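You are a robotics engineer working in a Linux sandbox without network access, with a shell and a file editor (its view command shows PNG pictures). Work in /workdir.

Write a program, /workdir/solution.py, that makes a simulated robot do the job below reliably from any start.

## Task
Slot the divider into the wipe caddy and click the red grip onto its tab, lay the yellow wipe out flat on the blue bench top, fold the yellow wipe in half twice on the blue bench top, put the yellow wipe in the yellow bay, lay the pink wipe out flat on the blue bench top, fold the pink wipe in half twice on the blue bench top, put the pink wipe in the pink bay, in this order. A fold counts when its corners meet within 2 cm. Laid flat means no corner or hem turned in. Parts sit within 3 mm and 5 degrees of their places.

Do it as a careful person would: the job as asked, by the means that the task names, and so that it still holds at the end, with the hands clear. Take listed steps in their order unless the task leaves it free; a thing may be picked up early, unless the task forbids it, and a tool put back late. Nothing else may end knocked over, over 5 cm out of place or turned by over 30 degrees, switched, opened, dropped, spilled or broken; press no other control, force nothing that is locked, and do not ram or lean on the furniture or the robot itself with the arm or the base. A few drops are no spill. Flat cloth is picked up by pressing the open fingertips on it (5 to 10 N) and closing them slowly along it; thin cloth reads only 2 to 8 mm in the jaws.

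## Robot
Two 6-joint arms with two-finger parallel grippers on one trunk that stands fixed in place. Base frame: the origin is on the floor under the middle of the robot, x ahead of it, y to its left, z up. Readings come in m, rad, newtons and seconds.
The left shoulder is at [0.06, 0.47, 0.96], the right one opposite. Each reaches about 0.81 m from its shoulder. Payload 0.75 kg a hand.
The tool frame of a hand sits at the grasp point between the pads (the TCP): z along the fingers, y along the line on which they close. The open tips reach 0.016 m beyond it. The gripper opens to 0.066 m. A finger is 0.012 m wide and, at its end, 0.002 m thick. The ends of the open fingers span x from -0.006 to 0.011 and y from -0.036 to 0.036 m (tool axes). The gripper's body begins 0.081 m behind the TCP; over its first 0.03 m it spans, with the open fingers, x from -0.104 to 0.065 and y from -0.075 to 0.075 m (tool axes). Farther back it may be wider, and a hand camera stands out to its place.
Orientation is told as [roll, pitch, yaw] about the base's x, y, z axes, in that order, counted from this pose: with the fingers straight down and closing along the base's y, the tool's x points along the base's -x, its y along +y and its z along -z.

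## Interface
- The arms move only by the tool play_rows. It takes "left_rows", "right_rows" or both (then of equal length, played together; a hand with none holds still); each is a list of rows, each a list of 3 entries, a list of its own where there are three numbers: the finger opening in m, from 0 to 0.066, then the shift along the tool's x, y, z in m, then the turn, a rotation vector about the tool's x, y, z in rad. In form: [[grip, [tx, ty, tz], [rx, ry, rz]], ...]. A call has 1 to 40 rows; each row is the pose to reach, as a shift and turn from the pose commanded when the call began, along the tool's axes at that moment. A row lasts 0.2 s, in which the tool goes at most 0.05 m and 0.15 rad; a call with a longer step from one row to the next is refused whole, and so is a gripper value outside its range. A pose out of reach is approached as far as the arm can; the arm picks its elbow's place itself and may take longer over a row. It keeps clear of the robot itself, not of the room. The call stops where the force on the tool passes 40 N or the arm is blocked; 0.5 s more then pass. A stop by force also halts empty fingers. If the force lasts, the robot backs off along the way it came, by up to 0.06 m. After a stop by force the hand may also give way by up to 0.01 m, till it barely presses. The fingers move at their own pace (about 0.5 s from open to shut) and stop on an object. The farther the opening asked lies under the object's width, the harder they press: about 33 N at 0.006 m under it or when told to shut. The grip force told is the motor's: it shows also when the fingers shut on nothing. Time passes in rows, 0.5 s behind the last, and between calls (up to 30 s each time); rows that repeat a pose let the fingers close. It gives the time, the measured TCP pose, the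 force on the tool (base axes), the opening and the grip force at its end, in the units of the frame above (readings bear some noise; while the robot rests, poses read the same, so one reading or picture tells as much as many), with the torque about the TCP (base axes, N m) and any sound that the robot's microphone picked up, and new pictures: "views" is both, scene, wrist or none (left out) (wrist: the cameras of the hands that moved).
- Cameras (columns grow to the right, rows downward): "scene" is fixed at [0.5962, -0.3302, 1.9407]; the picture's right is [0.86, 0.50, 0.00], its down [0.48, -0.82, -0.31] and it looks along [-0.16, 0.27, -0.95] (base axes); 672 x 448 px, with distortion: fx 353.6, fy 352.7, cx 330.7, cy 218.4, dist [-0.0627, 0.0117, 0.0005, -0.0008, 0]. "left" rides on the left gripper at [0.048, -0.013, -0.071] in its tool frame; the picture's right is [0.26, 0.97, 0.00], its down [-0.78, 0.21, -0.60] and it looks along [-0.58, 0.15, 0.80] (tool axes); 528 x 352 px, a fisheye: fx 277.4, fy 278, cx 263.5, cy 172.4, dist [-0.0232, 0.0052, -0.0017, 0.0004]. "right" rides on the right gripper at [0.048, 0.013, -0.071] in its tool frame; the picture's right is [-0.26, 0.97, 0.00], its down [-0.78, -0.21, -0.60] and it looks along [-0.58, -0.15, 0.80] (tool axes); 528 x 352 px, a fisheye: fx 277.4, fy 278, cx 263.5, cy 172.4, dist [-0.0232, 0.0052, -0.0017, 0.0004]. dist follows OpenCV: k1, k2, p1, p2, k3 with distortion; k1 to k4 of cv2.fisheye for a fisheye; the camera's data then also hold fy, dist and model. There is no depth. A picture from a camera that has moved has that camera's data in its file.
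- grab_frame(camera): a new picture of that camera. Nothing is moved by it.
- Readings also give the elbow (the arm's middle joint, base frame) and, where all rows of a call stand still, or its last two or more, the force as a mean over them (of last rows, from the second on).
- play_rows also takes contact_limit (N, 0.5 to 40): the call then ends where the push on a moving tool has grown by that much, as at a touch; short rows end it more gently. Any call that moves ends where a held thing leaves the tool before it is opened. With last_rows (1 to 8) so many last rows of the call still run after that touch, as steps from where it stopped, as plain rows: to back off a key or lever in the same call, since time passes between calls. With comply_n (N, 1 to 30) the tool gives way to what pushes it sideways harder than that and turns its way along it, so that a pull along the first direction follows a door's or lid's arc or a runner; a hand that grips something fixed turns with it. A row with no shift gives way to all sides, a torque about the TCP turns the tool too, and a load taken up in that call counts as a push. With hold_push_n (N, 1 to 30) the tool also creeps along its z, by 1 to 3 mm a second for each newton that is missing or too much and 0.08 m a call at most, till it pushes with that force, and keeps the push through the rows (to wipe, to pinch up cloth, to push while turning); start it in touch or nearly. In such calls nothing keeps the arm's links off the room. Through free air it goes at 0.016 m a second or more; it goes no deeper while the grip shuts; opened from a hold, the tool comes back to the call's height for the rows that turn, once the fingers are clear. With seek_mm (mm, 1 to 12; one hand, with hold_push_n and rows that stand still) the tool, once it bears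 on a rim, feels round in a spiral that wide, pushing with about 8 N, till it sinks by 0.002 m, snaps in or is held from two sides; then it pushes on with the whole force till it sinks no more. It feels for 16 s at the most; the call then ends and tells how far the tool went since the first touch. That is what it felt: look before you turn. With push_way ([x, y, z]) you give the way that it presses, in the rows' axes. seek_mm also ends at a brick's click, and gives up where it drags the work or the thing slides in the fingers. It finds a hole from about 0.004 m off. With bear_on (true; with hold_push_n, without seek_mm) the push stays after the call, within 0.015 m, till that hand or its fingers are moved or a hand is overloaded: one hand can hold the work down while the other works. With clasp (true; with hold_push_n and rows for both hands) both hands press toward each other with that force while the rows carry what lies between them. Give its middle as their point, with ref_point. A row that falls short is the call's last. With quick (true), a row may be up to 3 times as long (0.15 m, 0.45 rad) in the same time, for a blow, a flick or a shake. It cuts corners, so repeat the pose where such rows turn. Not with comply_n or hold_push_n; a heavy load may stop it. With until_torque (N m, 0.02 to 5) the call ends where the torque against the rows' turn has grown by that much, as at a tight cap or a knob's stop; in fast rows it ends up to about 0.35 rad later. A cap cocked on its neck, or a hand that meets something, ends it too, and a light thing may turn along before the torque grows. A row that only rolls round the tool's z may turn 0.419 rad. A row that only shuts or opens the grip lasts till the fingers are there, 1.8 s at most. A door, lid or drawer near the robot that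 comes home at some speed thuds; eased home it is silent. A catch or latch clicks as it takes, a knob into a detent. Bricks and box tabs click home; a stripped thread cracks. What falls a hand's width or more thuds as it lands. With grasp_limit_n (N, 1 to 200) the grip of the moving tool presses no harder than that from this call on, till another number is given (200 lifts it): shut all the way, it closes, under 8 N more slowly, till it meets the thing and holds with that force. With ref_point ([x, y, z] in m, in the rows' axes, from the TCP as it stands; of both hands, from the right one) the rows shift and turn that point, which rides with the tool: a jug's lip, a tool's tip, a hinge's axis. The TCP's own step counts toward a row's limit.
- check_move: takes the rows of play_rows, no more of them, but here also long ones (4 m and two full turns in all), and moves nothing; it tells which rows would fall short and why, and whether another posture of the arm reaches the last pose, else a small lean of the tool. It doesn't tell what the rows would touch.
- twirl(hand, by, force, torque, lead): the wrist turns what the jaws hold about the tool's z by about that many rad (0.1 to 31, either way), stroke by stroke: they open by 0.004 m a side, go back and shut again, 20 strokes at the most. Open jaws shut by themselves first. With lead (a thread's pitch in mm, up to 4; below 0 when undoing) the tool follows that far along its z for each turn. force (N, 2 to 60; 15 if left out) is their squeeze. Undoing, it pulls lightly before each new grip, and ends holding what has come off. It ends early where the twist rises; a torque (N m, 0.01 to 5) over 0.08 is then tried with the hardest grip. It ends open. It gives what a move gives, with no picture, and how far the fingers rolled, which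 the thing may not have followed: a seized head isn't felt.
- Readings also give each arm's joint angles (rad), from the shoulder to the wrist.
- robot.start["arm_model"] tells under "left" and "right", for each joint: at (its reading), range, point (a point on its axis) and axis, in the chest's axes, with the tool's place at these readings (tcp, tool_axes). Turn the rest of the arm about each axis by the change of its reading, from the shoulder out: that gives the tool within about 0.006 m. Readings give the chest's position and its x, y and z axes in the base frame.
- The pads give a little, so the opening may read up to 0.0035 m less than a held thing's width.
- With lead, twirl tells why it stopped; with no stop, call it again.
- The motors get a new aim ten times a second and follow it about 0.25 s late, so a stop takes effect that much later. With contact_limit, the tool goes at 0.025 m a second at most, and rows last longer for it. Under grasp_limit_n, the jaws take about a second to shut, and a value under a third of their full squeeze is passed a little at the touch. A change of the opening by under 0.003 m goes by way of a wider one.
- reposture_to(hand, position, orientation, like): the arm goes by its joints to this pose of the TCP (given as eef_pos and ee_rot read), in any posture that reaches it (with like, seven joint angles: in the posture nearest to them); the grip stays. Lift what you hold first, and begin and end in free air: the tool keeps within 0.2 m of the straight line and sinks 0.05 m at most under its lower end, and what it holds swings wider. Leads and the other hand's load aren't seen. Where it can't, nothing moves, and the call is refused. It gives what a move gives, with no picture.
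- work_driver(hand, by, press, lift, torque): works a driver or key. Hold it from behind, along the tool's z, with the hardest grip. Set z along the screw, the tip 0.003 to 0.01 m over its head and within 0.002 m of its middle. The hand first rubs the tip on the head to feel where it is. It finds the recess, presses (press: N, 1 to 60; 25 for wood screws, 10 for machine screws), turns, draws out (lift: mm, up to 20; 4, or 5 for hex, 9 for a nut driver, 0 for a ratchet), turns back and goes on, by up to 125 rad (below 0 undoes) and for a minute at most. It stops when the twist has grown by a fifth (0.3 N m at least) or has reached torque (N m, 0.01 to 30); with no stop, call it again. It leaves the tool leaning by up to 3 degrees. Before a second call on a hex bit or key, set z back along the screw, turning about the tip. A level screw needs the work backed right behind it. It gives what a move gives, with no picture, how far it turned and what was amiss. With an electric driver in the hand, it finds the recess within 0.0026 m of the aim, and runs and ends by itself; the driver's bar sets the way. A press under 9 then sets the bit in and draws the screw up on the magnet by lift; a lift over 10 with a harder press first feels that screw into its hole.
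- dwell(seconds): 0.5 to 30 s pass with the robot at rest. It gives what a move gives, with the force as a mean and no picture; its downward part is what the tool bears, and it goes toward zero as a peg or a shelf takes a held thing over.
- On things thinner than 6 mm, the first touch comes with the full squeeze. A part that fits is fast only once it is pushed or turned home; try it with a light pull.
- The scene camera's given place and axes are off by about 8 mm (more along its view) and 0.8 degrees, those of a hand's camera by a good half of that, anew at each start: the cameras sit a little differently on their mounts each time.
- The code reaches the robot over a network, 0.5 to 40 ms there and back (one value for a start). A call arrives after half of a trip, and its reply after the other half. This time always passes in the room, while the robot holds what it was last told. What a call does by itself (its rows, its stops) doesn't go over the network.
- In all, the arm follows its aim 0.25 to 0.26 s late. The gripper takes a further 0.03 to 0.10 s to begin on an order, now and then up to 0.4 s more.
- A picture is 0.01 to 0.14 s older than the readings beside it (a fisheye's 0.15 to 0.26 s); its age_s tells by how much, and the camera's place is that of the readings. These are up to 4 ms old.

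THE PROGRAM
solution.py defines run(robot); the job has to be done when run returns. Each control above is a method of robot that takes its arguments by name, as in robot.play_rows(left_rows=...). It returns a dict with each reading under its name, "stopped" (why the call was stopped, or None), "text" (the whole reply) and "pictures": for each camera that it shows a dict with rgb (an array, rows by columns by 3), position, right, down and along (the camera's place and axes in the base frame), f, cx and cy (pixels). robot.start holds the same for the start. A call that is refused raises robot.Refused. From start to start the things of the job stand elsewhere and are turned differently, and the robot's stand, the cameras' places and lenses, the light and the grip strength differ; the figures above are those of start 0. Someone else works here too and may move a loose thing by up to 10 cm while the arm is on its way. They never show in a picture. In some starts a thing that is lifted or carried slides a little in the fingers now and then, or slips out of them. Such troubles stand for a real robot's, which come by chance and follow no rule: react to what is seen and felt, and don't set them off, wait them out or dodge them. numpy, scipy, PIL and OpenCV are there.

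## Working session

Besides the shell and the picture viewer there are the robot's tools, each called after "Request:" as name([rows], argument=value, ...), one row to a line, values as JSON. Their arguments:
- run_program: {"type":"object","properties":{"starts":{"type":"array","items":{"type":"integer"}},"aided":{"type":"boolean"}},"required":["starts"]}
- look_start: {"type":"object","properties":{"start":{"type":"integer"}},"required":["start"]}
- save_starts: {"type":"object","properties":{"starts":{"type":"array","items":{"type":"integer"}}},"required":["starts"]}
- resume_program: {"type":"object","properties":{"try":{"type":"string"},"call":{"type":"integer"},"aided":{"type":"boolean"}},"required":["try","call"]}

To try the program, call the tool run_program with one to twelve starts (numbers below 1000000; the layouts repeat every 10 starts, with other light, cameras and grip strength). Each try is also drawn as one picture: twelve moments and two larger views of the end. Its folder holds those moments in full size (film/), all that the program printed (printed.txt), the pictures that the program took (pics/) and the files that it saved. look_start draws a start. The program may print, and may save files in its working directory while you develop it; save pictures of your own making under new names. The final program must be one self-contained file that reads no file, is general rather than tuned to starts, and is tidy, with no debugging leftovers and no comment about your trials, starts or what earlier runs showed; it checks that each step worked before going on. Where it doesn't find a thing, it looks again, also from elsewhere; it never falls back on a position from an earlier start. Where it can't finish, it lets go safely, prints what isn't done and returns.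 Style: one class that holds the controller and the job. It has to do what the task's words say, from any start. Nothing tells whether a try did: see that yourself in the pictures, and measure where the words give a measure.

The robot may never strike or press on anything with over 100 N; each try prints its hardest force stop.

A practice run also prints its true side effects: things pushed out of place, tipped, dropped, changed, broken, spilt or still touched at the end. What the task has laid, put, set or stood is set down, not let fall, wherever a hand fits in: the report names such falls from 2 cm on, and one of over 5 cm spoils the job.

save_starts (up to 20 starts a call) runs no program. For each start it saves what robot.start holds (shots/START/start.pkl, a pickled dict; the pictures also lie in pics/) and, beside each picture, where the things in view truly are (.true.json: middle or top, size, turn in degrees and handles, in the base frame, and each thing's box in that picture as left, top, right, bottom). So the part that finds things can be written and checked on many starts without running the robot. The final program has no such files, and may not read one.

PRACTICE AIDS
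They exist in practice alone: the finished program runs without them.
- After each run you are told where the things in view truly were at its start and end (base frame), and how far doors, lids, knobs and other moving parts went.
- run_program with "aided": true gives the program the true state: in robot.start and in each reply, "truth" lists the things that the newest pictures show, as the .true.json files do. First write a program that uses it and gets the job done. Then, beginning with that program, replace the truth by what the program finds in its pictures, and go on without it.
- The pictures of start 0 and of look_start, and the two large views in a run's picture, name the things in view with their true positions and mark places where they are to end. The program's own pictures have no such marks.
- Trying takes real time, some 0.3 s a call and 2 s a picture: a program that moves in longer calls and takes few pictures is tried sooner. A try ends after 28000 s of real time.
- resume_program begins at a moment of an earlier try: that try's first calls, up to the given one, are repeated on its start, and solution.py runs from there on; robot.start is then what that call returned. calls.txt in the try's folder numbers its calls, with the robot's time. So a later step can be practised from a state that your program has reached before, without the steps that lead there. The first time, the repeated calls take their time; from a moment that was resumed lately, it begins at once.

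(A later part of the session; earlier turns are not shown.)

```bash
cd /workdir; cat dev/fold.py
```

```text
    # ------------------------------------------------------------ folding and stowing a wipe

    def fold_over(self, quad):
        """Lays the near edge of the flat wipe on the far one, a hand beside each corner."""
        near, aside = {"right": 0, "left": 3}, 0.03
        across = unit(quad.corners[3] - quad.corners[0])
        back = heading(across) + np.pi / 2

        def beside(hand, corner, style):
            return self.pinch_pose(hand, corner - SIDE[hand] * aside * across, back, back - SIDE[hand] * np.pi / 2, style, 0.1)

        def plan(hands, style):
            corners = {hand: self.sight_corner(hand, quad.corners[near[hand]], way(back), SIDE[hand] * across) for hand in hands}
            return {hand: beside(hand, corners[hand], style) for hand in hands}, dict.fromkeys(hands, back)

        self.hover({hand: beside(hand, quad.corners[near[hand]], HEM[0]) for hand in HANDS})
        axes = {hand: pose[1] for hand, pose in self.nip(HANDS, plan)[0].items()}
        retreat = min(self.tip(hand)[0] for hand in HANDS) - NEAREST
        tops = {hand: at(self.tip(hand), BENCH_Z + 0.13) + retreat * way(back) for hand in HANDS}
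        self.lead({hand: [tops[hand]] for hand in HANDS}, axes, hold=2)
        goals = {hand: tops[hand] - 0.205 * way(back) + SIDE[hand] * aside * across for hand in HANDS}
        for marks in FIRST_FOLD:
            goals = {hand: self.sight_corner(hand, goals[hand], -way(back), SIDE[hand] * across) for hand in HANDS}
            along = unit(goals["left"] - goals["right"])
            ahead = np.cross(along, UP)
            self.lead({hand: [at(goals[hand], BENCH_Z + z) - SIDE[hand] * (aside - 0.0015) * along - short * ahead
                              for short, z in marks] for hand in HANDS},
                      {hand: rot_z(heading(along) - heading(across)) @ axes[hand] for hand in HANDS}, speed=0.08, hold=2)
        log('laid', [rel(self, h, truth(self, h))  for h in HANDS], [(1000 * (self.pose(h)[0] - self.target(h)[0])).round() for h in HANDS])  # dev
        self.let_go(dict.fromkeys(HANDS, heading(ahead)))
        tell(self, 'let go')  # dev
        self.pat({hand: (goals[hand], heading(ahead + SIDE[hand] * along)) for hand in HANDS})

    def slide(self, routes, width):
        """Sets the fingertips down on the folded wipe and slides it over the bench, through lists of poses."""
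        if not all(map(all, routes.values())):
            raise RuntimeError("the wipe is out of reach")
        self.hover({hand: route[0] for hand, route in routes.items()}, grip=width)
        for part, push in ((slice(1), 2.0), (slice(1), SLIDE_PUSH), (slice(1, None), SLIDE_PUSH)):
            if self.glide({hand: route[part] for hand, route in routes.items()}, speed=0.07, pushes=dict.fromkeys(routes, push), hold=1):
                raise RuntimeError("the move was stopped")
        log('slid', {h: (1000 * (self.pose(h)[0] - routes[h][-1][0])).round(1) for h in routes})  # dev
        self.rise(*routes)

    def lies_halved(self, strip, slack=0.0):
        """Whether the outline is so near to half a wipe that its corners must meet."""
        return any(measures(strip, *size, 0.011 + slack, bend=0.009 + slack) for size in ((WIPE / 2, WIPE), (WIPE, WIPE / 2)))

    def turn_strip(self, strip):
        """Turns the wipe that is folded once so that it runs away from the robot, its hems toward the caddy.

        Gives whether that was needed."""
        centre, side = at(strip.corners.mean(0), BENCH_Z + 0.002), np.argmax(strip.sides)
        length = wrap(heading(strip.corners[side] - strip.corners[side - 3]) - np.pi / 4, np.pi) + np.pi / 4
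        goal = np.array([self.site[0] + 0.01 + WIPE / 2, np.clip(0, self.wall + 0.14, self.wall + 0.18), centre[2]])
        if abs(length) < 0.25 and np.linalg.norm(centre - goal) < 0.035:
            return False
        routes = {hand: [] for hand in HANDS}
        for t, hand in product(np.linspace(0, 1, 9), HANDS):
            angle = (1 - t) * length
            middle = between([centre, [goal[0], self.wall + 0.18, goal[2]], goal], np.interp(t, [0, 0.4, 0.6, 1], [0, 1, 1, 2]))
            routes[hand].append(self.stance(hand, middle + SIDE[hand] * 0.1 * way(angle), angle - SIDE[hand] * np.pi / 2, least=0.2))
        self.slide(routes, 0.0)
        return True

    def lower_length(self, hand, far, ahead):
        """The length of the layer that lies under a hanging flap, as a hand's camera sees it; or None."""
        view, offsets = self.look(hand), np.arange(-0.07, 0.07, 0.002)
        ends = [border_from(view, getattr(view, self.colour), at(start, BENCH_Z + z), along, offsets, 0.028)
                for start, z, along in ((far, 0.003, ahead), (far - 0.155 * ahead, 0.008, -ahead))]
        return None if None in ends else 0.155 + sum(ends)

    def fold_again(self, strip):
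        """Lays the near end of the strip on the far one.

        The left hand pinches it beside the first fold. The right one squeezes the two loose corners from
        their sides, which alone catches the lower one too. They stay curled back until they are let go."""
        if self.turn_strip(strip):
            return
        across = unit(strip.corners[3] - strip.corners[0])
        ahead = np.cross(across, UP)
        back, out = heading(-ahead), heading(-ahead - across)

        def beside(corner, style):
            return self.pinch_pose("left", corner - 0.02 * across, back, back - np.pi / 2, style, 0.45)

        def plan(_, style):
            return {"left": beside(self.sight_corner("left", strip.corners[3], way(back), across), style)}, {"left": back}

        def hold_at(shorts, z, share):
            self.lead({hand: [ends[hand] - shorts[hand] * ahead + z * UP] for hand in HANDS},
                      {"left": left[1], "right": attitude(out + np.pi - share * np.pi / 2)}, speed=0.08, hold=2)
            log('at', shorts, self.opening('right'), rel(self, 'right', truth(self, 'right')))  # dev

        self.hover({"right": self.squeeze_pose(strip.corners[0], out, 0.014), "left": beside(strip.corners[3], SPINE[0])}, 0.035)
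        self.squeeze(strip.corners[0], out, 0.014, 0.046)
        left = self.nip(["left"], plan, SPINE)[0]["left"]
        ends = {hand: at(self.tip(hand), BENCH_Z) + ((self.tip("right") - self.tip(hand)) @ ahead + 0.215) * ahead for hand in HANDS}
        hold_at(dict.fromkeys(HANDS, 0.215), 0.125, 0.4)
        expected = ends["left"] + 0.014 * across
        shift = at(self.sight_corner("left", expected, ahead, across) - expected, 0)
        ends, ahead = {hand: end + shift for hand, end in ends.items()}, unit(0.215 * ahead + shift)
        hold_at({"right": 0.145, "left": 0.132}, 0.10, 0.7)
        shorts, far = {"right": 0.098, "left": 0.078}, (ends["left"] + ends["right"]) / 2
        # The flap rolls off the lower layer until that is half as long as the strip.
        for attempt in range(TRIES + 1):
            hold_at(shorts, 0.068, 0.95)
            lengths = {hand: self.lower_length(hand, far, ahead) for hand in HANDS}
            steps = {hand: 0.018 * (attempt == 0) if length is None else np.clip(2 * (length - 0.147), 0, min(0.02, shorts[hand] - 0.04))
                     for hand, length in lengths.items()}
            log('lower', lengths, steps)  # dev
            if max(steps.values()) < 0.005:
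                break
            shorts = {hand: shorts[hand] - steps[hand] for hand in HANDS}
        hold_at({hand: short - 0.022 for hand, short in shorts.items()}, 0.022, 1.0)
        self.set_grip(dict.fromkeys(HANDS, 0.03), rows=3, hold=2)
        self.rise(*HANDS, by=0.02 * ahead)
        self.facing = heading(ahead) - np.pi / 4
        tell(self, 'folded')  # dev
        self.pat_pack()

    def pat_pack(self, raised=0.0, push=PAT_PUSH):
        """Presses down the open corner of the wipe that is folded twice."""
        pack = self.wipe_shape()
        if measures(pack, WIPE / 2, WIPE / 2):
            self.pat({"right": corner_toward(pack, self.facing)}, raised, push)

    def lies_quartered(self, pack, slack=0.0):
        """Whether the pack's outline is so small that its layers must lie on one another."""
        return measures(pack, WIPE / 2, WIPE / 2, np.array([0.0085, 0.012, 0.012, 0.012]) + slack, bend=0.009 + slack)

    def turn_pack(self, pack):
        """Slides and turns the pack, with open fingers on it, so that its open corner points at the right hand.

        Gives whether that was needed."""
        centre, out = at(pack.corners.mean(0), BENCH_Z + 0.006), corner_toward(pack, self.facing)[1]
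        goal, spin = [self.site[0] + 0.10, self.wall + 0.135, centre[2]], wrap(-1.9 - out)
        if abs(spin) < 0.4 and np.linalg.norm(centre - goal) < 0.03:
            return False
        options, shares = [], np.linspace(0, 1, 9)
        for hand, lead in product(HANDS, (0.0, 0.3, -0.3)):
            yaws = self.bearing(hand, goal) + (shares - 0.5) * spin + lead
            route = [self.stance(hand, spot, yaw, True) for spot, yaw in zip(between([centre, goal], shares), yaws)]
            if all(pose is not None and self.clearance({hand: pose}) > 0.01 for pose in route):
                options.append((max(axes[2, 2] for _, axes in route), hand, route))
        if not options:
            raise RuntimeError("the wipe is out of reach")
        _, hand, route = min(options, key=lambda option: option[0])
        self.slide({hand: route}, OPEN)
        self.facing = out + spin
        return True

    def bay_route(self):
        """The heading of the bay's diagonal that the right hand follows best, toward the divider, and the way along it."""
        middle, options = placed(self.caddy, [BAY_X[self.colour], 0, BENCH_Z]), []
        for side in (-1, 1):
            out = self.caddy[2] + heading([-np.sign(BAY_X[self.colour]), side])
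            route = [middle + (0.085 - short) * way(out) + z * UP for short, z in INTO_BAY]
            with suppress(RuntimeError):
                leans = [self.leaning("right", tip, attitude(out + np.pi))[1][2, 2] for tip in route]
                options.append((max(leans) + 0.25 * side, out, route))
        if not options:
            raise RuntimeError("the bay is out of reach")
        return min(options, key=lambda option: option[0])[1:]

    def stow(self, pack):
        """Lifts the pack by its open corner, which keeps the layers together, and lays it across its bay."""
        if self.turn_pack(pack):
            return
        corner, out = corner_toward(pack, self.facing)
        final, route = self.bay_route()
        self.hover({"right": self.squeeze_pose(corner, out, 0.016)}, 0.035)
        self.squeeze(corner, out, 0.016, OPEN)
        tip, axes = self.tip("right"), {"right": attitude(final + np.pi)}
        self.lead({"right": [at(tip - back * way(out), BENCH_Z + z) for back, z in ((0, 0.045), (0.08, 0.16), (0.12, 0.27))]},
                  {"right": attitude(out + np.pi)})
        self.lead({"right": route[:1]}, axes, speed=0.12, hold=4)
        log('hang', rel(self, 'right', truth(self, 'right')))  # dev
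        self.lead({"right": route[1:]}, axes, speed=0.08, hold=1)
        log('down', rel(self, 'right', truth(self, 'right')))  # dev
        self.set_grip({"right": 0.022}, rows=3, hold=2)
        self.rise("right", by=0.008 * way(final))
        self.facing = final
        self.pat_pack(CADDY_FLOOR - BENCH_Z + 0.003, 4.0)

    def lies_in_bay(self, pack):
        bay = np.r_[placed(self.caddy, [BAY_X[self.colour], 0, 0])[:2], self.caddy[2]]
        return measures(pack, WIPE / 2, WIPE / 2, 0.016) and outside(bay, BAY_SIZE, pack.corners).max() < 0.003
```

```bash
cd /workdir; cat dev/cloth.py dev/job.py
```

```text
    # ------------------------------------------------------------ holding a wipe

    def wipe_mask(self, view, z=BENCH_Z + WIPE_THICKNESS):
        """Where the wipe covers the level map, or None."""
        label = placed(self.caddy, rectangle([LABEL_X[self.colour], 0, 0], *np.add(LABEL_SIZE, 0.03)))
        mask = to_map(view, getattr(view, self.colour), z) & map_polygon(outline_of(self.bench, np.add(BENCH_SIZE, 0.1)))
        found = [blob for blob in blobs(shrunk(grown(mask, 1), 1), 800) if np.sum(blob & ~map_polygon(label)) > 400]
        return ndimage.binary_fill_holes(found[0]) if found else None

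    def wipe_shape(self):
        """The four-sided figure that the wipe makes on the bench, seen with both arms away; or None."""
        self.park()
        mask = self.wipe_mask(self.look("scene"))
        quad = None if mask is None else quad_of(mask)
        report(self, quad)  # dev
        return quad

    def holds(self, *hands):
        return all(self.grip[hand] == 0 and self.opening(hand) > 0.001 for hand in hands)

    def sight_corner(self, hand, corner, ahead, aside):
        """Where a hand's camera sees the corner that is expected at a point.

        The wipe ends there toward the two directions ahead and aside."""
        view, corner = self.look(hand), at(corner, BENCH_Z + WIPE_THICKNESS)
        cloth, side = getattr(view, self.colour), np.cross(ahead, aside)[2]
        beyond = border_from(view, cloth, corner, ahead, side * np.arange(-0.045, -0.014, 0.003))
        if beyond is None:
            raise RuntimeError("the wipe's corner is not where it was")
        beside = border_from(view, cloth, corner + beyond * ahead, aside, -side * np.arange(-0.026, -0.007, 0.002))
        seen = corner + beyond * ahead + (beside or 0.0) * aside
        log('corner', hand, round(1000 * beyond), beside and round(1000 * beside), 'truth', nearest(self, seen))  # dev
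        return seen

    def pinch_pose(self, hand, point, out, yaw, style, lean=0.0):
        """The pose with one fingertip on the wipe, inset from a point of its border, and one on the bench; or None."""
        inset, gap, step = style
        middle = at(point, BENCH_Z + step / 2 - 0.0006) + (gap - inset) / 2 * way(out)
        pose = self.stance(hand, middle, yaw, True, lean, turn(step / (inset + gap) * way(out + np.pi / 2)))
        return pose and (pose[0] - pose[1] @ PAD_MIDDLE * [1, 1, 0], pose[1])

    def hover(self, poses, height=0.045, grip=OPEN, steady=True):
        """Brings the hands over their poses; if steady, they are ready to look."""
        if any(pose is None for pose in poses.values()):
            raise RuntimeError("the wipe is out of reach")
        self.swing({hand: (position + height * UP, axes) for hand, (position, axes) in poses.items()},
                   grips=dict.fromkeys(poses, grip), floor=GRIP_TOP + 0.04)
        for hand in poses if steady else ():
            self.anchor(hand)

    def pinch(self, poses, width, outs=None, push=PINCH_PUSH):
        """Presses the open fingertips on the wipe, closes them slowly and lifts a little.

        With outs, only the finger that stands toward that heading moves."""
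        if any(pose is None for pose in poses.values()):
            raise RuntimeError("the wipe is out of reach")
        self.glide({hand: [(position + 0.03 * UP, axes), (position, axes)] for hand, (position, axes) in poses.items()},
                   grips=dict.fromkeys(poses, width), pushes=dict.fromkeys(poses, 2.0), speed=0.06, hold=1)
        high = {hand: self.pose(hand)[0][2] - poses[hand][0][2] for hand in poses}
        log('down', {h: ((1000 * (self.pose(h)[0] - poses[h][0])).round(1).tolist(), np.arccos(-poses[h][1][2, 2]).round(2)) for h in poses})  # dev
        if max(high.values()) > 0.016:
            raise RuntimeError("the fingers have met something")
        pushes = {hand: push - high[hand] / np.sum(self.levers(hand, self.goal[hand]) ** 2 / STIFFNESS) for hand in poses}
        self.play({hand: [self.goal[hand]] for hand in poses}, pushes=pushes, hold=1)
        steps = np.linspace(0, 1, round(width / 0.006) + 1)[1:]
        slides = {hand: width / 2 * way(outs[hand]) if outs else 0.0 for hand in poses}
        while len(steps):
            stopped = self.play({hand: [self.joints(hand, position - t * slides[hand], axes) for t in steps]
                                 for hand, (position, axes) in poses.items()},
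                                grips=dict.fromkeys(poses, width * (1 - steps)), pushes=pushes, hold=1)
            steps = steps[1:][width * (1 - steps[1:]) < max(map(self.opening, poses))] if stopped else []
        self.glide({hand: [(position - 1.2 * slides[hand] + 0.015 * UP, axes)] for hand, (position, axes) in poses.items()},
                   speed=0.06, hold=1)
        log('pinched', [self.opening(h) for h in poses])  # dev

    def nip(self, hands, plan, styles=HEM):
        """Pinches a border with each hand; one that misses looks again and tries the next style.

        plan gives the poses of some hands for a style and the headings of the fingers that move; so does this."""
        poses, outs, empty = {}, {}, hands
        for style in styles:
            for known, planned in zip((poses, outs), plan(empty, style)):
                known.update(planned)
            self.pinch({hand: poses[hand] for hand in empty}, style[0] + style[1], outs)
            empty = [hand for hand in hands if not self.holds(hand)]
            if not empty:
                return poses, outs
            self.glide({hand: [(poses[hand][0] + 0.04 * UP, poses[hand][1])] for hand in empty},
                       grips=dict.fromkeys(empty, OPEN), speed=0.06, hold=3)
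        raise RuntimeError("the wipe is not in the fingers")

    def squeeze_pose(self, corner, out, depth):
        """The right hand's pose with a fingertip on the bench on either side of a corner that points toward out; or None."""
        pose = self.stance("right", at(corner, BENCH_Z) - depth * way(out), out + np.pi, True)
        return pose and (pose[0] - FINGER_MIDDLE * pose[1][:, 0], pose[1])

    def squeeze(self, corner, out, depth, width):
        """Takes all layers of a corner from their sides, with the right hand that hovers over it."""
        seen = self.sight_corner("right", corner, way(out - np.pi / 4), way(out + np.pi / 4))
        self.pinch({"right": self.squeeze_pose(seen, out, depth)}, width, push=SQUEEZE_PUSH)
        log('held', rel(self, 'right', truth(self, 'right')))  # dev
        self.check_hold("right")

    def touch_pose(self, hand, corner, out, inset, z=0.001):
        """The pose with the lowest edge of the shut fingers inside a corner, so high over the bench; or None."""
        point = at(corner, BENCH_Z + z) - inset * way(out)
        pose = self.stance(hand, point, self.bearing(hand, point))
        return pose and (pose[0] - np.interp(-pose[1][2, 0], [0, 0.15], [FINGER_MIDDLE, 0.0075]) * pose[1][:, 0], pose[1])

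    def pat(self, corners, raised=0.0, push=PAT_PUSH):
        """Presses corners flat that may stand up, coming down on them from inside. Leaves any that is out of reach."""
        routes = {hand: [self.touch_pose(hand, *corner, inset, z + raised) for inset, z in PAT] for hand, corner in corners.items()}
        routes = {hand: route for hand, route in routes.items() if all(route)}
        if routes:
            self.hover({hand: route[0] for hand, route in routes.items()}, 0.01, 0.0, False)
            self.glide({hand: route[:-1] for hand, route in routes.items()}, speed=0.06)
            self.glide({hand: route[-1:] for hand, route in routes.items()}, speed=0.05, pushes=dict.fromkeys(routes, push), hold=1)
            log('patted', {h: (1000 * (self.pose(h)[0] - routes[h][-1][0])).round(1).tolist() for h in routes})  # dev
            self.rise(*routes)

    def check_hold(self, *hands):
        if not self.holds(*hands):
            raise RuntimeError("the wipe is not in the fingers")

    def leaning(self, hand, tip, axes):
        """The pose with the fingertips at a point, leaning from these axes no more than the arm's reach needs."""
        for lean in np.arange(0, 1.0, 0.02):
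            leant = turn(lean * way(self.bearing(hand, tip) - np.pi / 2)) @ axes
            if self.reaches(hand, tip - TIP * leant[:, 2], leant, 0.01):
                return tip - TIP * leant[:, 2], leant
        raise RuntimeError("the %s hand cannot reach" % hand)

    def lead(self, routes, axes, speed=0.1, **options):
        """Takes the wipe through equally long lists of points for the fingertips, each tool with its axes."""
        if self.glide({hand: [self.leaning(hand, tip, axes[hand]) for tip in route] for hand, route in routes.items()},
                      speed=speed, **options):
            raise RuntimeError("the move was stopped")
        self.check_hold(*routes)

    def let_go(self, outs, width=0.04, stroke=0.024):
        """Opens the fingers away from what they hold and lifts them so that it tips over toward these headings."""
        tips, axes = {hand: self.tip(hand) for hand in outs}, {hand: self.target(hand)[1] for hand in outs}
        steps = np.linspace(0, 1, 4)[1:]
        self.play({hand: [self.joints(hand, *self.leaning(hand, tips[hand] + t * width / 2 * way(outs[hand]), axes[hand]))
                          for t in steps] for hand in outs}, grips=dict.fromkeys(outs, 0.003 + width * steps), hold=1)
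        self.glide({hand: [self.leaning(hand, tips[hand] + (width / 2 + ahead) * way(outs[hand]) + up * UP, axes[hand])
                           for ahead, up in ((0.004, 0.008), (stroke, 0.012), (stroke, 0.09))] for hand in outs}, speed=0.06)

    def rise(self, *hands, by=0.0):
        self.glide({hand: [self.leaning(hand, self.tip(hand) + by + 0.07 * UP, self.target(hand)[1])] for hand in hands}, speed=0.1)

    def put_down(self):
        """Lowers the wipe onto the free part of the bench, if a hand still has it, and takes both hands away."""
        for hand in sorted(HANDS, key=self.holds):
            self.release(hand)

    def release(self, hand):
        tip = self.tip(hand)
        if self.holds(hand) and not self.holds(OTHER[hand]) and tip[2] > BENCH_Z + 0.045:
            far, near = (self.site + [x, 0.05 * SIDE[hand], 0] for x in (0.23, 0.03))
            with suppress(RuntimeError):
                self.carry({hand: [np.r_[at(point, z), self.bearing(hand, far)] for point, z in (
                    (tip, max(tip[2], BENCH_Z + 0.3)), (far, BENCH_Z + 0.34), (near, BENCH_Z + 0.03))]})
        self.set_grip({hand: max(0.03, self.grip[hand])}, rows=2)
        self.move(hand, *self.leaning(hand, at(self.tip(hand), max(self.tip(hand)[2] + 0.03, GRIP_TOP + 0.04)), self.target(hand)[1]))
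        self.park([hand])

    # ------------------------------------------------------------ the job

    def put_away(self, colour):
        """Lays a wipe out, folds it twice and stows it, looking at it after each step.

        A step is repeated while the wipe keeps the shape that it had. Where it comes out wrong, it is laid out anew."""
        steps = [(self.lay_out, self.lies_flat), (self.fold_over, self.lies_halved),
                 (self.fold_again, self.lies_quartered), (self.stow, self.lies_in_bay)]
        self.colour = colour
        done = repeats = self.layings = self.misses = self.smoothings = 0
        quad = self.wipe_shape()
        for _ in range(ROUNDS):
            step, has_worked = steps[done]
            log('STEP', self.colour, step.__name__)  # dev
            if SPY.t > getattr(self, 'cap', 1e9): raise RuntimeError('cap')  # dev
            try:
                step(quad)
            except (RuntimeError, self.robot.Refused) as trouble:
                log('TROUBLE', trouble)  # dev
                self.put_down()
            quad = self.wipe_shape()
            log('CHECK', has_worked.__name__, bool(has_worked(quad)))  # dev
            if getattr(self, 'force', 0) and done and not has_worked(quad) and (has_worked(quad, 0.015) if done < 3 else quad is not None and quad.corners[:, 1].mean() < self.wall):  # dev
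                log('FORCED'); has_worked = lambda q: True  # dev
            if has_worked(quad):
                done, repeats = done + 1, 0
            elif done and repeats < TRIES and steps[done - 1][1](quad, 0.005):
                repeats += 1
            elif done:
                done = repeats = self.layings = self.misses = self.smoothings = 0
            if done == len(steps):
                return
        raise RuntimeError("the %s wipe does not lie folded in its bay" % colour)

    def prepare(self):
        for hand in HANDS:
            self.anchor(hand)
        if not any(self.calibrate() for _ in range(TRIES)):
            raise RuntimeError("the caddy does not stand still")

    def back_off(self):
        """Sets down what the hands hold and takes them away."""
        with suppress(RuntimeError, self.robot.Refused):
            if self.site is not None:
                self.put_down()
            elif self.holds("right"):
                self.return_part(GRIP if self.grips_part(GRIP) else DIVIDER)
            self.park()

    def work(self):
        """Does the steps in their order. Where one fails, it lets go, tidies up and prints what is not done."""
        steps = {"calibrating the arms": self.prepare, "slotting in the divider": self.slot_divider,
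                 "clicking on the red grip": self.click_grip, "making room on the bench": self.make_room,
                 "folding and stowing the yellow wipe": lambda: self.put_away("yellow"),
                 "folding and stowing the pink wipe": lambda: self.put_away("pink")}
        for plan in (steps, {"putting the trays back": self.put_trays_back}):
            for k, step in enumerate(plan.values()):
                try:
                    step()
                    checkpoint(self, 'done ' + list(plan)[k])  # dev
                except (RuntimeError, self.robot.Refused) as trouble:
                    print("Not done: %s (%s)." % (", ".join(list(plan)[k:]), trouble))
                    log('NOT DONE', list(plan)[k], trouble)  # dev
                    self.back_off()
                    break
        self.park()
```

```bash
cd /workdir; cat dev/core.py
```

```text
class WipeJob:
    """The controller of both arms, and the job."""

    def __init__(self, robot):
        self.robot = robot
        self.reply = start = robot.start
        points = {hand: np.array(start["arm_model"][hand]["point"]) for hand in HANDS}
        self.shoulder = {hand: start["chest position"] + points[hand][1] for hand in HANDS}
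        chain = np.vstack([points["left"][[1, 3, 5]], start["arm_model"]["left"]["tcp"]])
        self.links = np.linalg.norm(np.diff(chain, axis=0), axis=1)
        self.offset = {hand: np.zeros(6) for hand in HANDS}
        self.lag = {hand: SAG.copy() for hand in HANDS}
        self.goal = {hand: self.read_joints(hand) for hand in HANDS}
        self.grip = {hand: OPEN for hand in HANDS}
        self.push = {hand: 0.0 for hand in HANDS}
        self.mount = {}
        for hand in HANDS:
            position, axes = self.read_pose(hand)
            place, camera = camera_of(start["pictures"][hand])
            self.mount[hand] = axes.T @ (place - position), axes.T @ camera
        self.scene_pose = camera_of(start["pictures"]["scene"])
        self.caddy = self.bench = self.origin = self.tab = self.wall = self.site = self.colour = None
        self.trays, self.homes = {}, {}
        self.snapped, self.facing = False, 0.0
        self.layings = self.misses = self.smoothings = 0

    # ------------------------------------------------------------ kinematics

    def joints(self, hand, position, axes):
        """Joint angles for a tool pose; a pose out of reach gives the nearest that is not."""
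        upper, fore, tool = self.links
        wrist = position - tool * axes[:, 2] - self.shoulder[hand]
        span = min(np.linalg.norm(wrist), upper + fore - 0.003)
        slope = np.arctan2(np.hypot(wrist[0], wrist[1]), wrist[2])
        lift = slope - np.arccos((upper ** 2 + span ** 2 - fore ** 2) / (2 * upper * span))
        forearm = slope + np.arccos((fore ** 2 + span ** 2 - upper ** 2) / (2 * fore * span))
        m = (rot_z(heading(wrist)) @ rot_y(forearm)).T @ axes
        roll = wrap(np.arctan2(m[1, 2], m[0, 2]), np.pi) if abs(m[1, 2]) > 1e-9 else 0.0
        m = rot_z(-roll) @ m
        return np.array([heading(wrist), lift, forearm - lift, roll, np.arctan2(m[0, 2], m[2, 2]),
                         np.arctan2(m[1, 0], m[1, 1])])

    def forward(self, hand, q):
        upper, fore, tool = self.links
        forearm = rot_z(q[0]) @ rot_y(q[1] + q[2])
        axes = forearm @ rot_z(q[3]) @ rot_y(q[4]) @ rot_z(q[5])
        elbow = self.shoulder[hand] + upper * (rot_z(q[0]) @ rot_y(q[1]))[:, 2]
        return elbow + fore * forearm[:, 2] + tool * axes[:, 2], axes

    def reaches(self, hand, position, axes, margin=REACH_MARGIN):
        span = np.linalg.norm(position - self.links[2] * axes[:, 2] - self.shoulder[hand])
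        if not 0.14 < span < self.links[0] + self.links[1] - margin:
            return False
        q = self.joints(hand, position, axes)
        return -1.5 < q[1] < 1.33 and abs(q[3]) < min(1.45, 0.01 + 4 * abs(q[4])) and -1.7 < q[4] < 2.05 and abs(q[5]) < 2.9

    def read_pose(self, hand):
        return np.array(self.reply[hand + "_eef_pos"]), from_rpy(self.reply[hand + "_ee_rot"])

    def read_joints(self, hand):
        q = self.joints(hand, *self.read_pose(hand))
        wrist = np.array(self.reply[hand + "_joint angles"][4:]) * [-SIDE[hand], 1, -SIDE[hand]]
        return q if np.abs(q[3:] - wrist).max() < 0.01 else np.r_[q[:3], wrist]

    def pose(self, hand):
        """Where the tool truly is."""
        return self.forward(hand, self.read_joints(hand) + self.offset[hand])

    def target(self, hand):
        """Where the tool was last sent."""
        return self.forward(hand, self.goal[hand])

    def levers(self, hand, q):
        """How fast each joint raises the tool."""
        return np.array([self.forward(hand, q + step)[0][2] - self.forward(hand, q)[0][2] for step in 1e-5 * np.eye(6)]) / 1e-5

    def command(self, hand, state):
        """The pose to command for a state: the joints' goal, their lag and a downward push."""
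        goal, lag, push = state[:6], state[6:12], state[12]
        strain = -push * self.levers(hand, goal) / STIFFNESS if push else 0.0
        return self.forward(hand, goal - self.offset[hand] - lag + strain)

    def aim(self, hand):
        """The pose that the robot holds as commanded."""
        return self.command(hand, np.r_[self.goal[hand], self.lag[hand], self.push[hand]])

    def opening(self, hand):
        return self.reply[hand + "_opening"]

    def bearing(self, hand, point):
        return heading(point - self.shoulder[hand])

    def tip(self, hand):
        """Where the fingertips were last sent."""
        position, axes = self.target(hand)
        return position + TIP * axes[:, 2]

    def yaw(self, hand):
        """The tool's turn about the upright, were it not leaning."""
        axes = self.target(hand)[1]
        tilt = np.cross(axes[:, 2], -UP)
        return heading(turn(unit(tilt) * np.arccos(np.clip(-axes[2, 2], -1, 1))) @ -axes[:, 0])

    def stance(self, hand, tip, yaw, level=False, least=0.0, tilt=np.eye(3)):
        """The most upright pose with the fingertips at a point, or None; level keeps both equally high, but for tilt."""
        toward = self.bearing(hand, tip)
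        if level:
            toward = yaw + np.pi * (np.cos(yaw - toward) < 0)
        for lean in np.arange(least, 0.85 if level else 1.6, 0.02):
            axes = tilt @ attitude(yaw, lean, toward)
            if self.reaches(hand, tip - TIP * axes[:, 2], axes):
                return tip - TIP * axes[:, 2], axes
        return None

    def balls(self, hand, pose):
        """Middles and radii of balls that cover the gripper and the forearm."""
        q = self.joints(hand, *pose)
        forearm = (rot_z(q[0]) @ rot_y(q[1] + q[2]))[:, 2]
        middles = pose[0] + HAND_BALLS[:, :3] @ pose[1].T
        return np.vstack([middles, middles[-1] - np.outer([0.06, 0.12, 0.18], forearm)]), np.r_[HAND_BALLS[:, 3], [0.04] * 3]

    def boxes(self, but=None):
        """What stands in the hands' way: x, y and heading, size and top of each."""
        trays = [(pose, TRAY_SIZE, TRAY_RIM) for shade, pose in self.trays.items() if shade != but]
        return [(np.array([PLATFORM_X - 1, 0, 0]), (2, 2), PLATFORM_Z), (self.caddy, CADDY_SIZE, CADDY_RIM),
                (self.caddy, (GRIP_SIZE[1], GRIP_SIZE[0]), GRIP_TOP)] + trays

    def clearance(self, poses, but=None):
        """How much room there is between the two arms, and between them and the things round them."""
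        balls = [self.balls(hand, pose) for hand, pose in poses.items()]
        middles, radii = map(np.concatenate, zip(*balls))
        room = min(np.min(np.hypot(outside(pose, size, middles), np.maximum(middles[:, 2] - top, 0)) - radii)
                   for pose, size, top in self.boxes(but))
        if len(balls) == 2:
            (a, ra), (b, rb) = balls
            room = min(room, np.min(np.linalg.norm(a[:, None] - b, axis=2) - ra[:, None] - rb))
        return room

    # ------------------------------------------------------------ moving

    def lag_for(self, lag, motion):
        """The lag of the soft joints after they have been driven the given way."""
        low, high = SAG - STICTION, SAG + STICTION
        return np.where(motion > 0.0007, np.clip(lag, low - 0.012, low),
                        np.where(motion < -0.0007, np.clip(lag, high, high + 0.012), lag))

    def play(self, paths, grips=None, pushes=None, hold=0, **options):
        """Runs the hands through equally long lists of joint angles. Gives why it stopped, or None.

        grips and pushes give a hand's opening and downward force, for all rows or for each."""
        count = len(next(iter(paths.values())))
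        states = {}
        for hand, path in paths.items():
            openings = np.broadcast_to((grips or {}).get(hand, self.grip[hand]), count)
            forces = np.broadcast_to((pushes or {}).get(hand, 0.0), count)
            states[hand] = [np.r_[self.goal[hand], self.lag[hand], self.push[hand], self.grip[hand]]]
            for goal, force, opening in zip(path, forces, openings):
                last = states[hand][-1]
                states[hand].append(np.r_[goal, self.lag_for(last[6:12], goal - last[:6]), force, opening])
        steps = [0.0]
        for k in range(count):
            ends = [[self.command(hand, states[hand][k + i]) for i in (0, 1)] for hand in paths]
            parts = int(max(max(np.linalg.norm(b[0] - a[0]) / 0.046, np.linalg.norm(turn_of(a[1].T @ b[1])) / 0.14)
                            for a, b in ends)) + 1
            steps += [k + (i + 1) / parts for i in range(parts)]
        steps += [count] * hold
        for first in range(0, len(steps) - 1, 40):
            part = steps[first:first + 41]
            for hand in paths:
                origin, axes = self.aim(hand)
                rows = options[hand + "_rows"] = []
                for state in between(states[hand], part[1:]):
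                    position, turned = self.command(hand, state)
                    rows.append([float(state[13]), (axes.T @ (position - origin)).tolist(),
                                 turn_of(axes.T @ turned).tolist()])
            self.reply = self.robot.play_rows(**options)
            self.snapped |= "snap" in self.reply["text"]
            for hand in paths:
                self.take_up(hand, between(states[hand], np.linspace(part[0], part[-1], 200)))
            if self.reply["stopped"]:
                break
        return self.reply["stopped"]

    def take_up(self, hand, states):
        """Notes which command stands after a call that was to run through these states."""
        stopped, state = self.reply["stopped"], states[-1]
        if stopped:
            here = self.read_pose(hand)[0]
            state = min(states, key=lambda state: np.linalg.norm(self.command(hand, state)[0] - here))
            if "row's line" not in stopped:
                state = np.r_[self.read_joints(hand) + self.offset[hand], np.zeros(7), state[13]]
        elif hand + " hand out of reach" in self.reply["text"] \
                and np.linalg.norm(self.pose(hand)[0] - self.forward(hand, state[:6])[0]) > 0.008:
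            state = np.r_[self.read_joints(hand) + self.offset[hand], state[6:]]
        self.goal[hand], self.lag[hand], self.push[hand], self.grip[hand] = state[:6], state[6:12], state[12], state[13]

    def glide(self, routes, speed=0.17, **options):
        """Moves the hands together along straight lines through equally long lists of poses."""
        poses = {hand: [self.target(hand)] + list(route) for hand, route in routes.items()}
        paths = {hand: [] for hand in routes}
        for leg in range(len(next(iter(routes.values())))):
            legs = {hand: (p[leg], p[leg + 1][0] - p[leg][0], turn_of(p[leg][1].T @ p[leg + 1][1]))
                    for hand, p in poses.items()}
            count = int(np.ceil(max(max(np.linalg.norm(shift) / (0.2 * speed), np.linalg.norm(spin) / 0.11, 1)
                                    for _, shift, spin in legs.values()) - 0.01))
            for hand, ((position, axes), shift, spin) in legs.items():
                paths[hand] += [self.joints(hand, position + shift * t, axes @ turn(spin * t))
                                for t in np.arange(1, count + 1) / count]
        return self.play(paths, **options)

    def move(self, hand, position, axes=None, grip=None, **options):
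        axes = self.target(hand)[1] if axes is None else axes
        grips = None if grip is None else {hand: grip}
        return self.glide({hand: [(np.asarray(position, float), axes)]}, grips=grips, **options)

    def shift(self, hand, by, **options):
        return self.move(hand, self.target(hand)[0] + by, **options)

    def swing(self, poses, floor=None, **options):
        """Moves the hands to their poses by their joints; between its ends the way stays above floor."""
        def raised(hand, q, lowest):
            position, axes = self.forward(hand, q)
            arm = self.joints(hand, at(position, max(position[2], lowest)), axes)[:3]
            return np.r_[arm, q[3], q[4] + (q[1:3] - arm[1:3]).sum() * np.cos(q[3]), q[5]]

        ends = {hand: (self.goal[hand], self.joints(hand, *pose)) for hand, pose in poses.items()}
        count = int(max(np.abs((b - a) / [0.06, 0.08, 0.08, 0.12, 0.12, 0.12]).max() for a, b in ends.values())) + 1
        paths = {}
        for hand, (a, b) in ends.items():
            lowest = min(self.target(hand)[0][2], poses[hand][0][2]) if floor is None else floor
            paths[hand] = [raised(hand, q, lowest) for q in np.linspace(a, b, count + 1)] + [b]
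        return self.play(paths, **options)

    def carry(self, routes, speed=0.15, lean=0.0, **options):
        """Takes the fingertips together through equally long lists of (x, y, z, yaw), leaning as needed."""
        marks = {hand: np.vstack([np.r_[self.tip(hand), self.yaw(hand)], route]) for hand, route in routes.items()}
        for hand, table in marks.items():
            bearings = np.array([self.bearing(hand, mark[:3]) for mark in table])
            table[:, 3] = bearings + wrap(table[:, 3] - bearings)
        legs = np.max([np.maximum(np.linalg.norm(np.diff(table[:, :3], axis=0), axis=1) / (0.2 * speed),
                                  np.abs(np.diff(table[:, 3])) / 0.12) for table in marks.values()], 0)
        counts = np.maximum(np.ceil(legs - 0.01), 1)
        steps = np.concatenate([k + np.arange(1, count + 1) / count for k, count in enumerate(counts)])
        paths = {}
        for hand, table in marks.items():
            poses = [self.stance(hand, mark[:3], mark[3], least=lean) for mark in between(table, np.r_[0, steps])]
            if any(pose is None for pose in poses):
                raise RuntimeError("the %s hand cannot reach" % hand)
            rest = turn_of(self.target(hand)[1] @ poses[0][1].T)
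            paths[hand] = []
            for k, (position, axes) in enumerate(poses[1:]):
                eased = turn(rest * max(0, 1 - (k + 1) / 10)) @ axes
                paths[hand].append(self.joints(hand, position + TIP * (axes - eased)[:, 2], eased))
        if self.play(paths, **options):
            raise RuntimeError("the move was stopped")

    def set_grip(self, grips, rows=1, hold=0, **options):
        """Takes the fingers evenly to these openings, over so many rows."""
        return self.play({hand: [self.goal[hand]] * rows for hand in grips}, hold=hold, grips={
            hand: np.linspace(self.grip[hand], end, rows + 1)[1:] for hand, end in grips.items()},
            pushes=dict(self.push), **options)

    def anchor(self, hand):
        """Makes the robot's command equal to the tracked one again; only in free air."""
        position, axes = self.aim(hand)
        try:
            self.reply = self.robot.reposture_to(hand=hand, position=position.tolist(), orientation=to_rpy(axes).tolist())
        except self.robot.Refused:
            self.goal[hand] = self.read_joints(hand) + self.offset[hand]

    def park(self, hands=HANDS, aside=0.0):
        """Takes the hands out of the scene camera's way."""
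        poses = {hand: (self.shoulder[hand] + [0.19 - aside / 2, (0.08 + aside) * SIDE[hand], 0.08], attitude(0.4 * SIDE[hand]))
                 for hand in hands}
        poses = {hand: pose for hand, pose in poses.items() if np.linalg.norm(pose[0] - self.target(hand)[0]) > 0.02}
        if poses:
            self.swing(poses)

    # ------------------------------------------------------------ looking

    def look(self, camera):
        """A new view with the calibrated pose of its camera; a hand should have come to rest."""
        view = make_view(self.robot.grab_frame(camera=camera)["pictures"][camera])
        if camera == "scene":
            view.place, view.axes = self.scene_pose
        else:
            view.joints = self.read_joints(camera)
            view.place, view.axes = self.camera_pose(camera, view.joints, self.offset[camera], self.mount[camera])
        return view

    def camera_pose(self, hand, q, offset, mount):
        position, axes = self.forward(hand, q + offset)
        return position + axes @ mount[0], axes @ mount[1]

    def fit_caddy(self, view, caddy):
        """The caddy's pose fitted to its edges in a view, or None where too few of them are seen."""
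        for reach, scale in ((9, 3), (4, 1)):
            edges = furniture_edges(view, caddy, self.bench, reach, bench_too=False)
            if len(edges[0]) < 25:
                return None
            fit = least_squares(lambda pose: furniture_misfit(view, view.place, view.axes, pose, self.bench, edges),
                                caddy, x_scale=[1, 1, 5], loss="cauchy", f_scale=scale, max_nfev=12)
            caddy = fit.x
        log('fit_caddy', len(edges[0]), np.sum(np.abs(fit.fun) < 1), (1000 * (caddy - self.caddy)).round(1))  # dev
        return caddy if np.sum(np.abs(fit.fun) < 1) > max(20, 0.5 * len(fit.fun)) else None

    def overview(self, known=None):
        """A scene picture with both arms out of the way, and the caddy's pose in it.

        Once wipes cover its labels, the caddy is looked for round its known pose."""
        for attempt in range(TRIES):
            self.park(aside=0.05 * attempt)
            view = self.look("scene")
            caddy = find_caddy(view)
            if known is not None:
                fitted = self.fit_caddy(view, follow_caddy(view, known, self.bench) if caddy is None else caddy)
                caddy = caddy if fitted is None else fitted
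            if caddy is not None:
                return view, caddy
        raise RuntimeError("the caddy was not found")

    def survey(self):
        """Takes an overview and notes the caddy's place if it has been moved."""
        view, caddy = self.overview(self.caddy)
        if apart(caddy, self.caddy) > 0.003:
            self.caddy = caddy
        return view

    def calibration_poses(self, hand):
        """Varied poses from which a hand sees the labels and the edges of the bench."""
        if hand == "right":
            spots = [(-0.10, 0.0, 0.21, 0.0, 0.0), (-0.02, -0.08, 0.15, 1.3, 0.0), (-0.14, -0.04, 0.12, 0.3, 0.3),
                     (-0.03, 0.08, 0.15, -1.3, 0.1), (-0.10, 0.22, 0.17, -0.7, 0.5)]
        else:
            spots = [(-0.10, 0.25, 0.21, -0.9, 0.2), (-0.13, 0.16, 0.14, -0.4, 0.5), (0.02, 0.30, 0.15, -1.7, 0.3),
                     (-0.12, 0.42, 0.24, -1.1, 0.0)]
        for x, y, height, yaw, lean in spots:
            position = placed(self.caddy, [x, y, BENCH_Z + height])
            for more in np.arange(0, 0.8, 0.05):
                axes = attitude(self.caddy[2] + yaw, lean + more, self.bearing(hand, position))
                if self.reaches(hand, position, axes, 0.02):
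                    yield position, axes
                    break

    def calibrate(self):
        """Fits the joint offsets, the cameras' mounts and the furniture's place to pictures of it.

        Gives whether the caddy has stood still meanwhile."""
        scene, self.caddy = self.overview()
        self.bench = find_bench(scene)
        first = dict(self.mount), self.scene_pose, np.r_[self.caddy, self.bench]
        arm_spread = [0.03, 0.012, 0.012, 0.08, 0.04, 0.06] + [0.004] * 3 + [0.008] * 3
        spread = np.array(arm_spread * 2 + [0.008] * 3 + [0.012] * 3 + [0.05] * 6)
        shots = [("scene", scene)]

        def unpack(x):
            arms = {hand: (part[:6], (first[0][hand][0] + part[6:9], turn(part[9:]) @ first[0][hand][1]))
                    for hand, part in zip(HANDS, (x[:12], x[12:24]))}
            return arms, (first[1][0] + x[24:27], turn(x[27:30]) @ first[1][1]), first[2] + x[30:]

        def misfit(x, scale):
            arms, scene_pose, furniture = unpack(x)
            errors = []
            for camera, view in shots:
                pose = scene_pose if camera == "scene" else self.camera_pose(camera, view.joints, *arms[camera])
                errors.append(furniture_misfit(view, *pose, furniture[:3], furniture[3:], view.edges)
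                              * (3 if camera == "scene" else 1))
                if camera != "scene":
                    (place, axes), (seen, points, alongs) = arms[camera][1], view.fingers
                    errors.append(line_misfit(view, place, seen @ axes.T, points, alongs))
            errors = np.concatenate(errors) / scale
            return np.r_[0.3 * np.sign(errors) * np.sqrt(np.log1p(errors ** 2)), x / spread]

        def refit(x, views, rounds):
            for reach, scale in rounds:
                for camera, view in views:
                    view.edges = furniture_edges(view, self.caddy, self.bench, reach)
                    if camera != "scene":
                        view.fingers = finger_edges(view, self.mount[camera], 18 if reach > 10 else reach)
                x = least_squares(misfit, x, args=(scale,), x_scale=spread, max_nfev=6).x
                arms, self.scene_pose, furniture = unpack(x)
                self.caddy, self.bench = furniture[:3], furniture[3:]
                for hand in HANDS:
                    self.goal[hand] = self.goal[hand] + arms[hand][0] - self.offset[hand]
                    self.offset[hand], self.mount[hand] = arms[hand]
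                for camera, view in shots:
                    view.place, view.axes = self.scene_pose if camera == "scene" \
                        else self.camera_pose(camera, view.joints, *arms[camera])
            return x

        x = refit(np.zeros(36), shots, ((6, 6), (3, 2)))
        for hand in HANDS[::-1]:
            for pose in self.calibration_poses(hand):
                self.swing({hand: pose}, hold=2)
                view = self.look(hand)
                view.axes = view.axes @ best_turn(view, self.caddy, self.bench)
                shots.append((hand, view))
                x = refit(x, shots[-1:], ((14, 4), (5, 1.5)))
            self.park([hand])
        refit(x, shots, ((5, 1.5), (3, 1.0)))
        return apart(find_caddy(scene), self.overview()[1]) < 0.006
```

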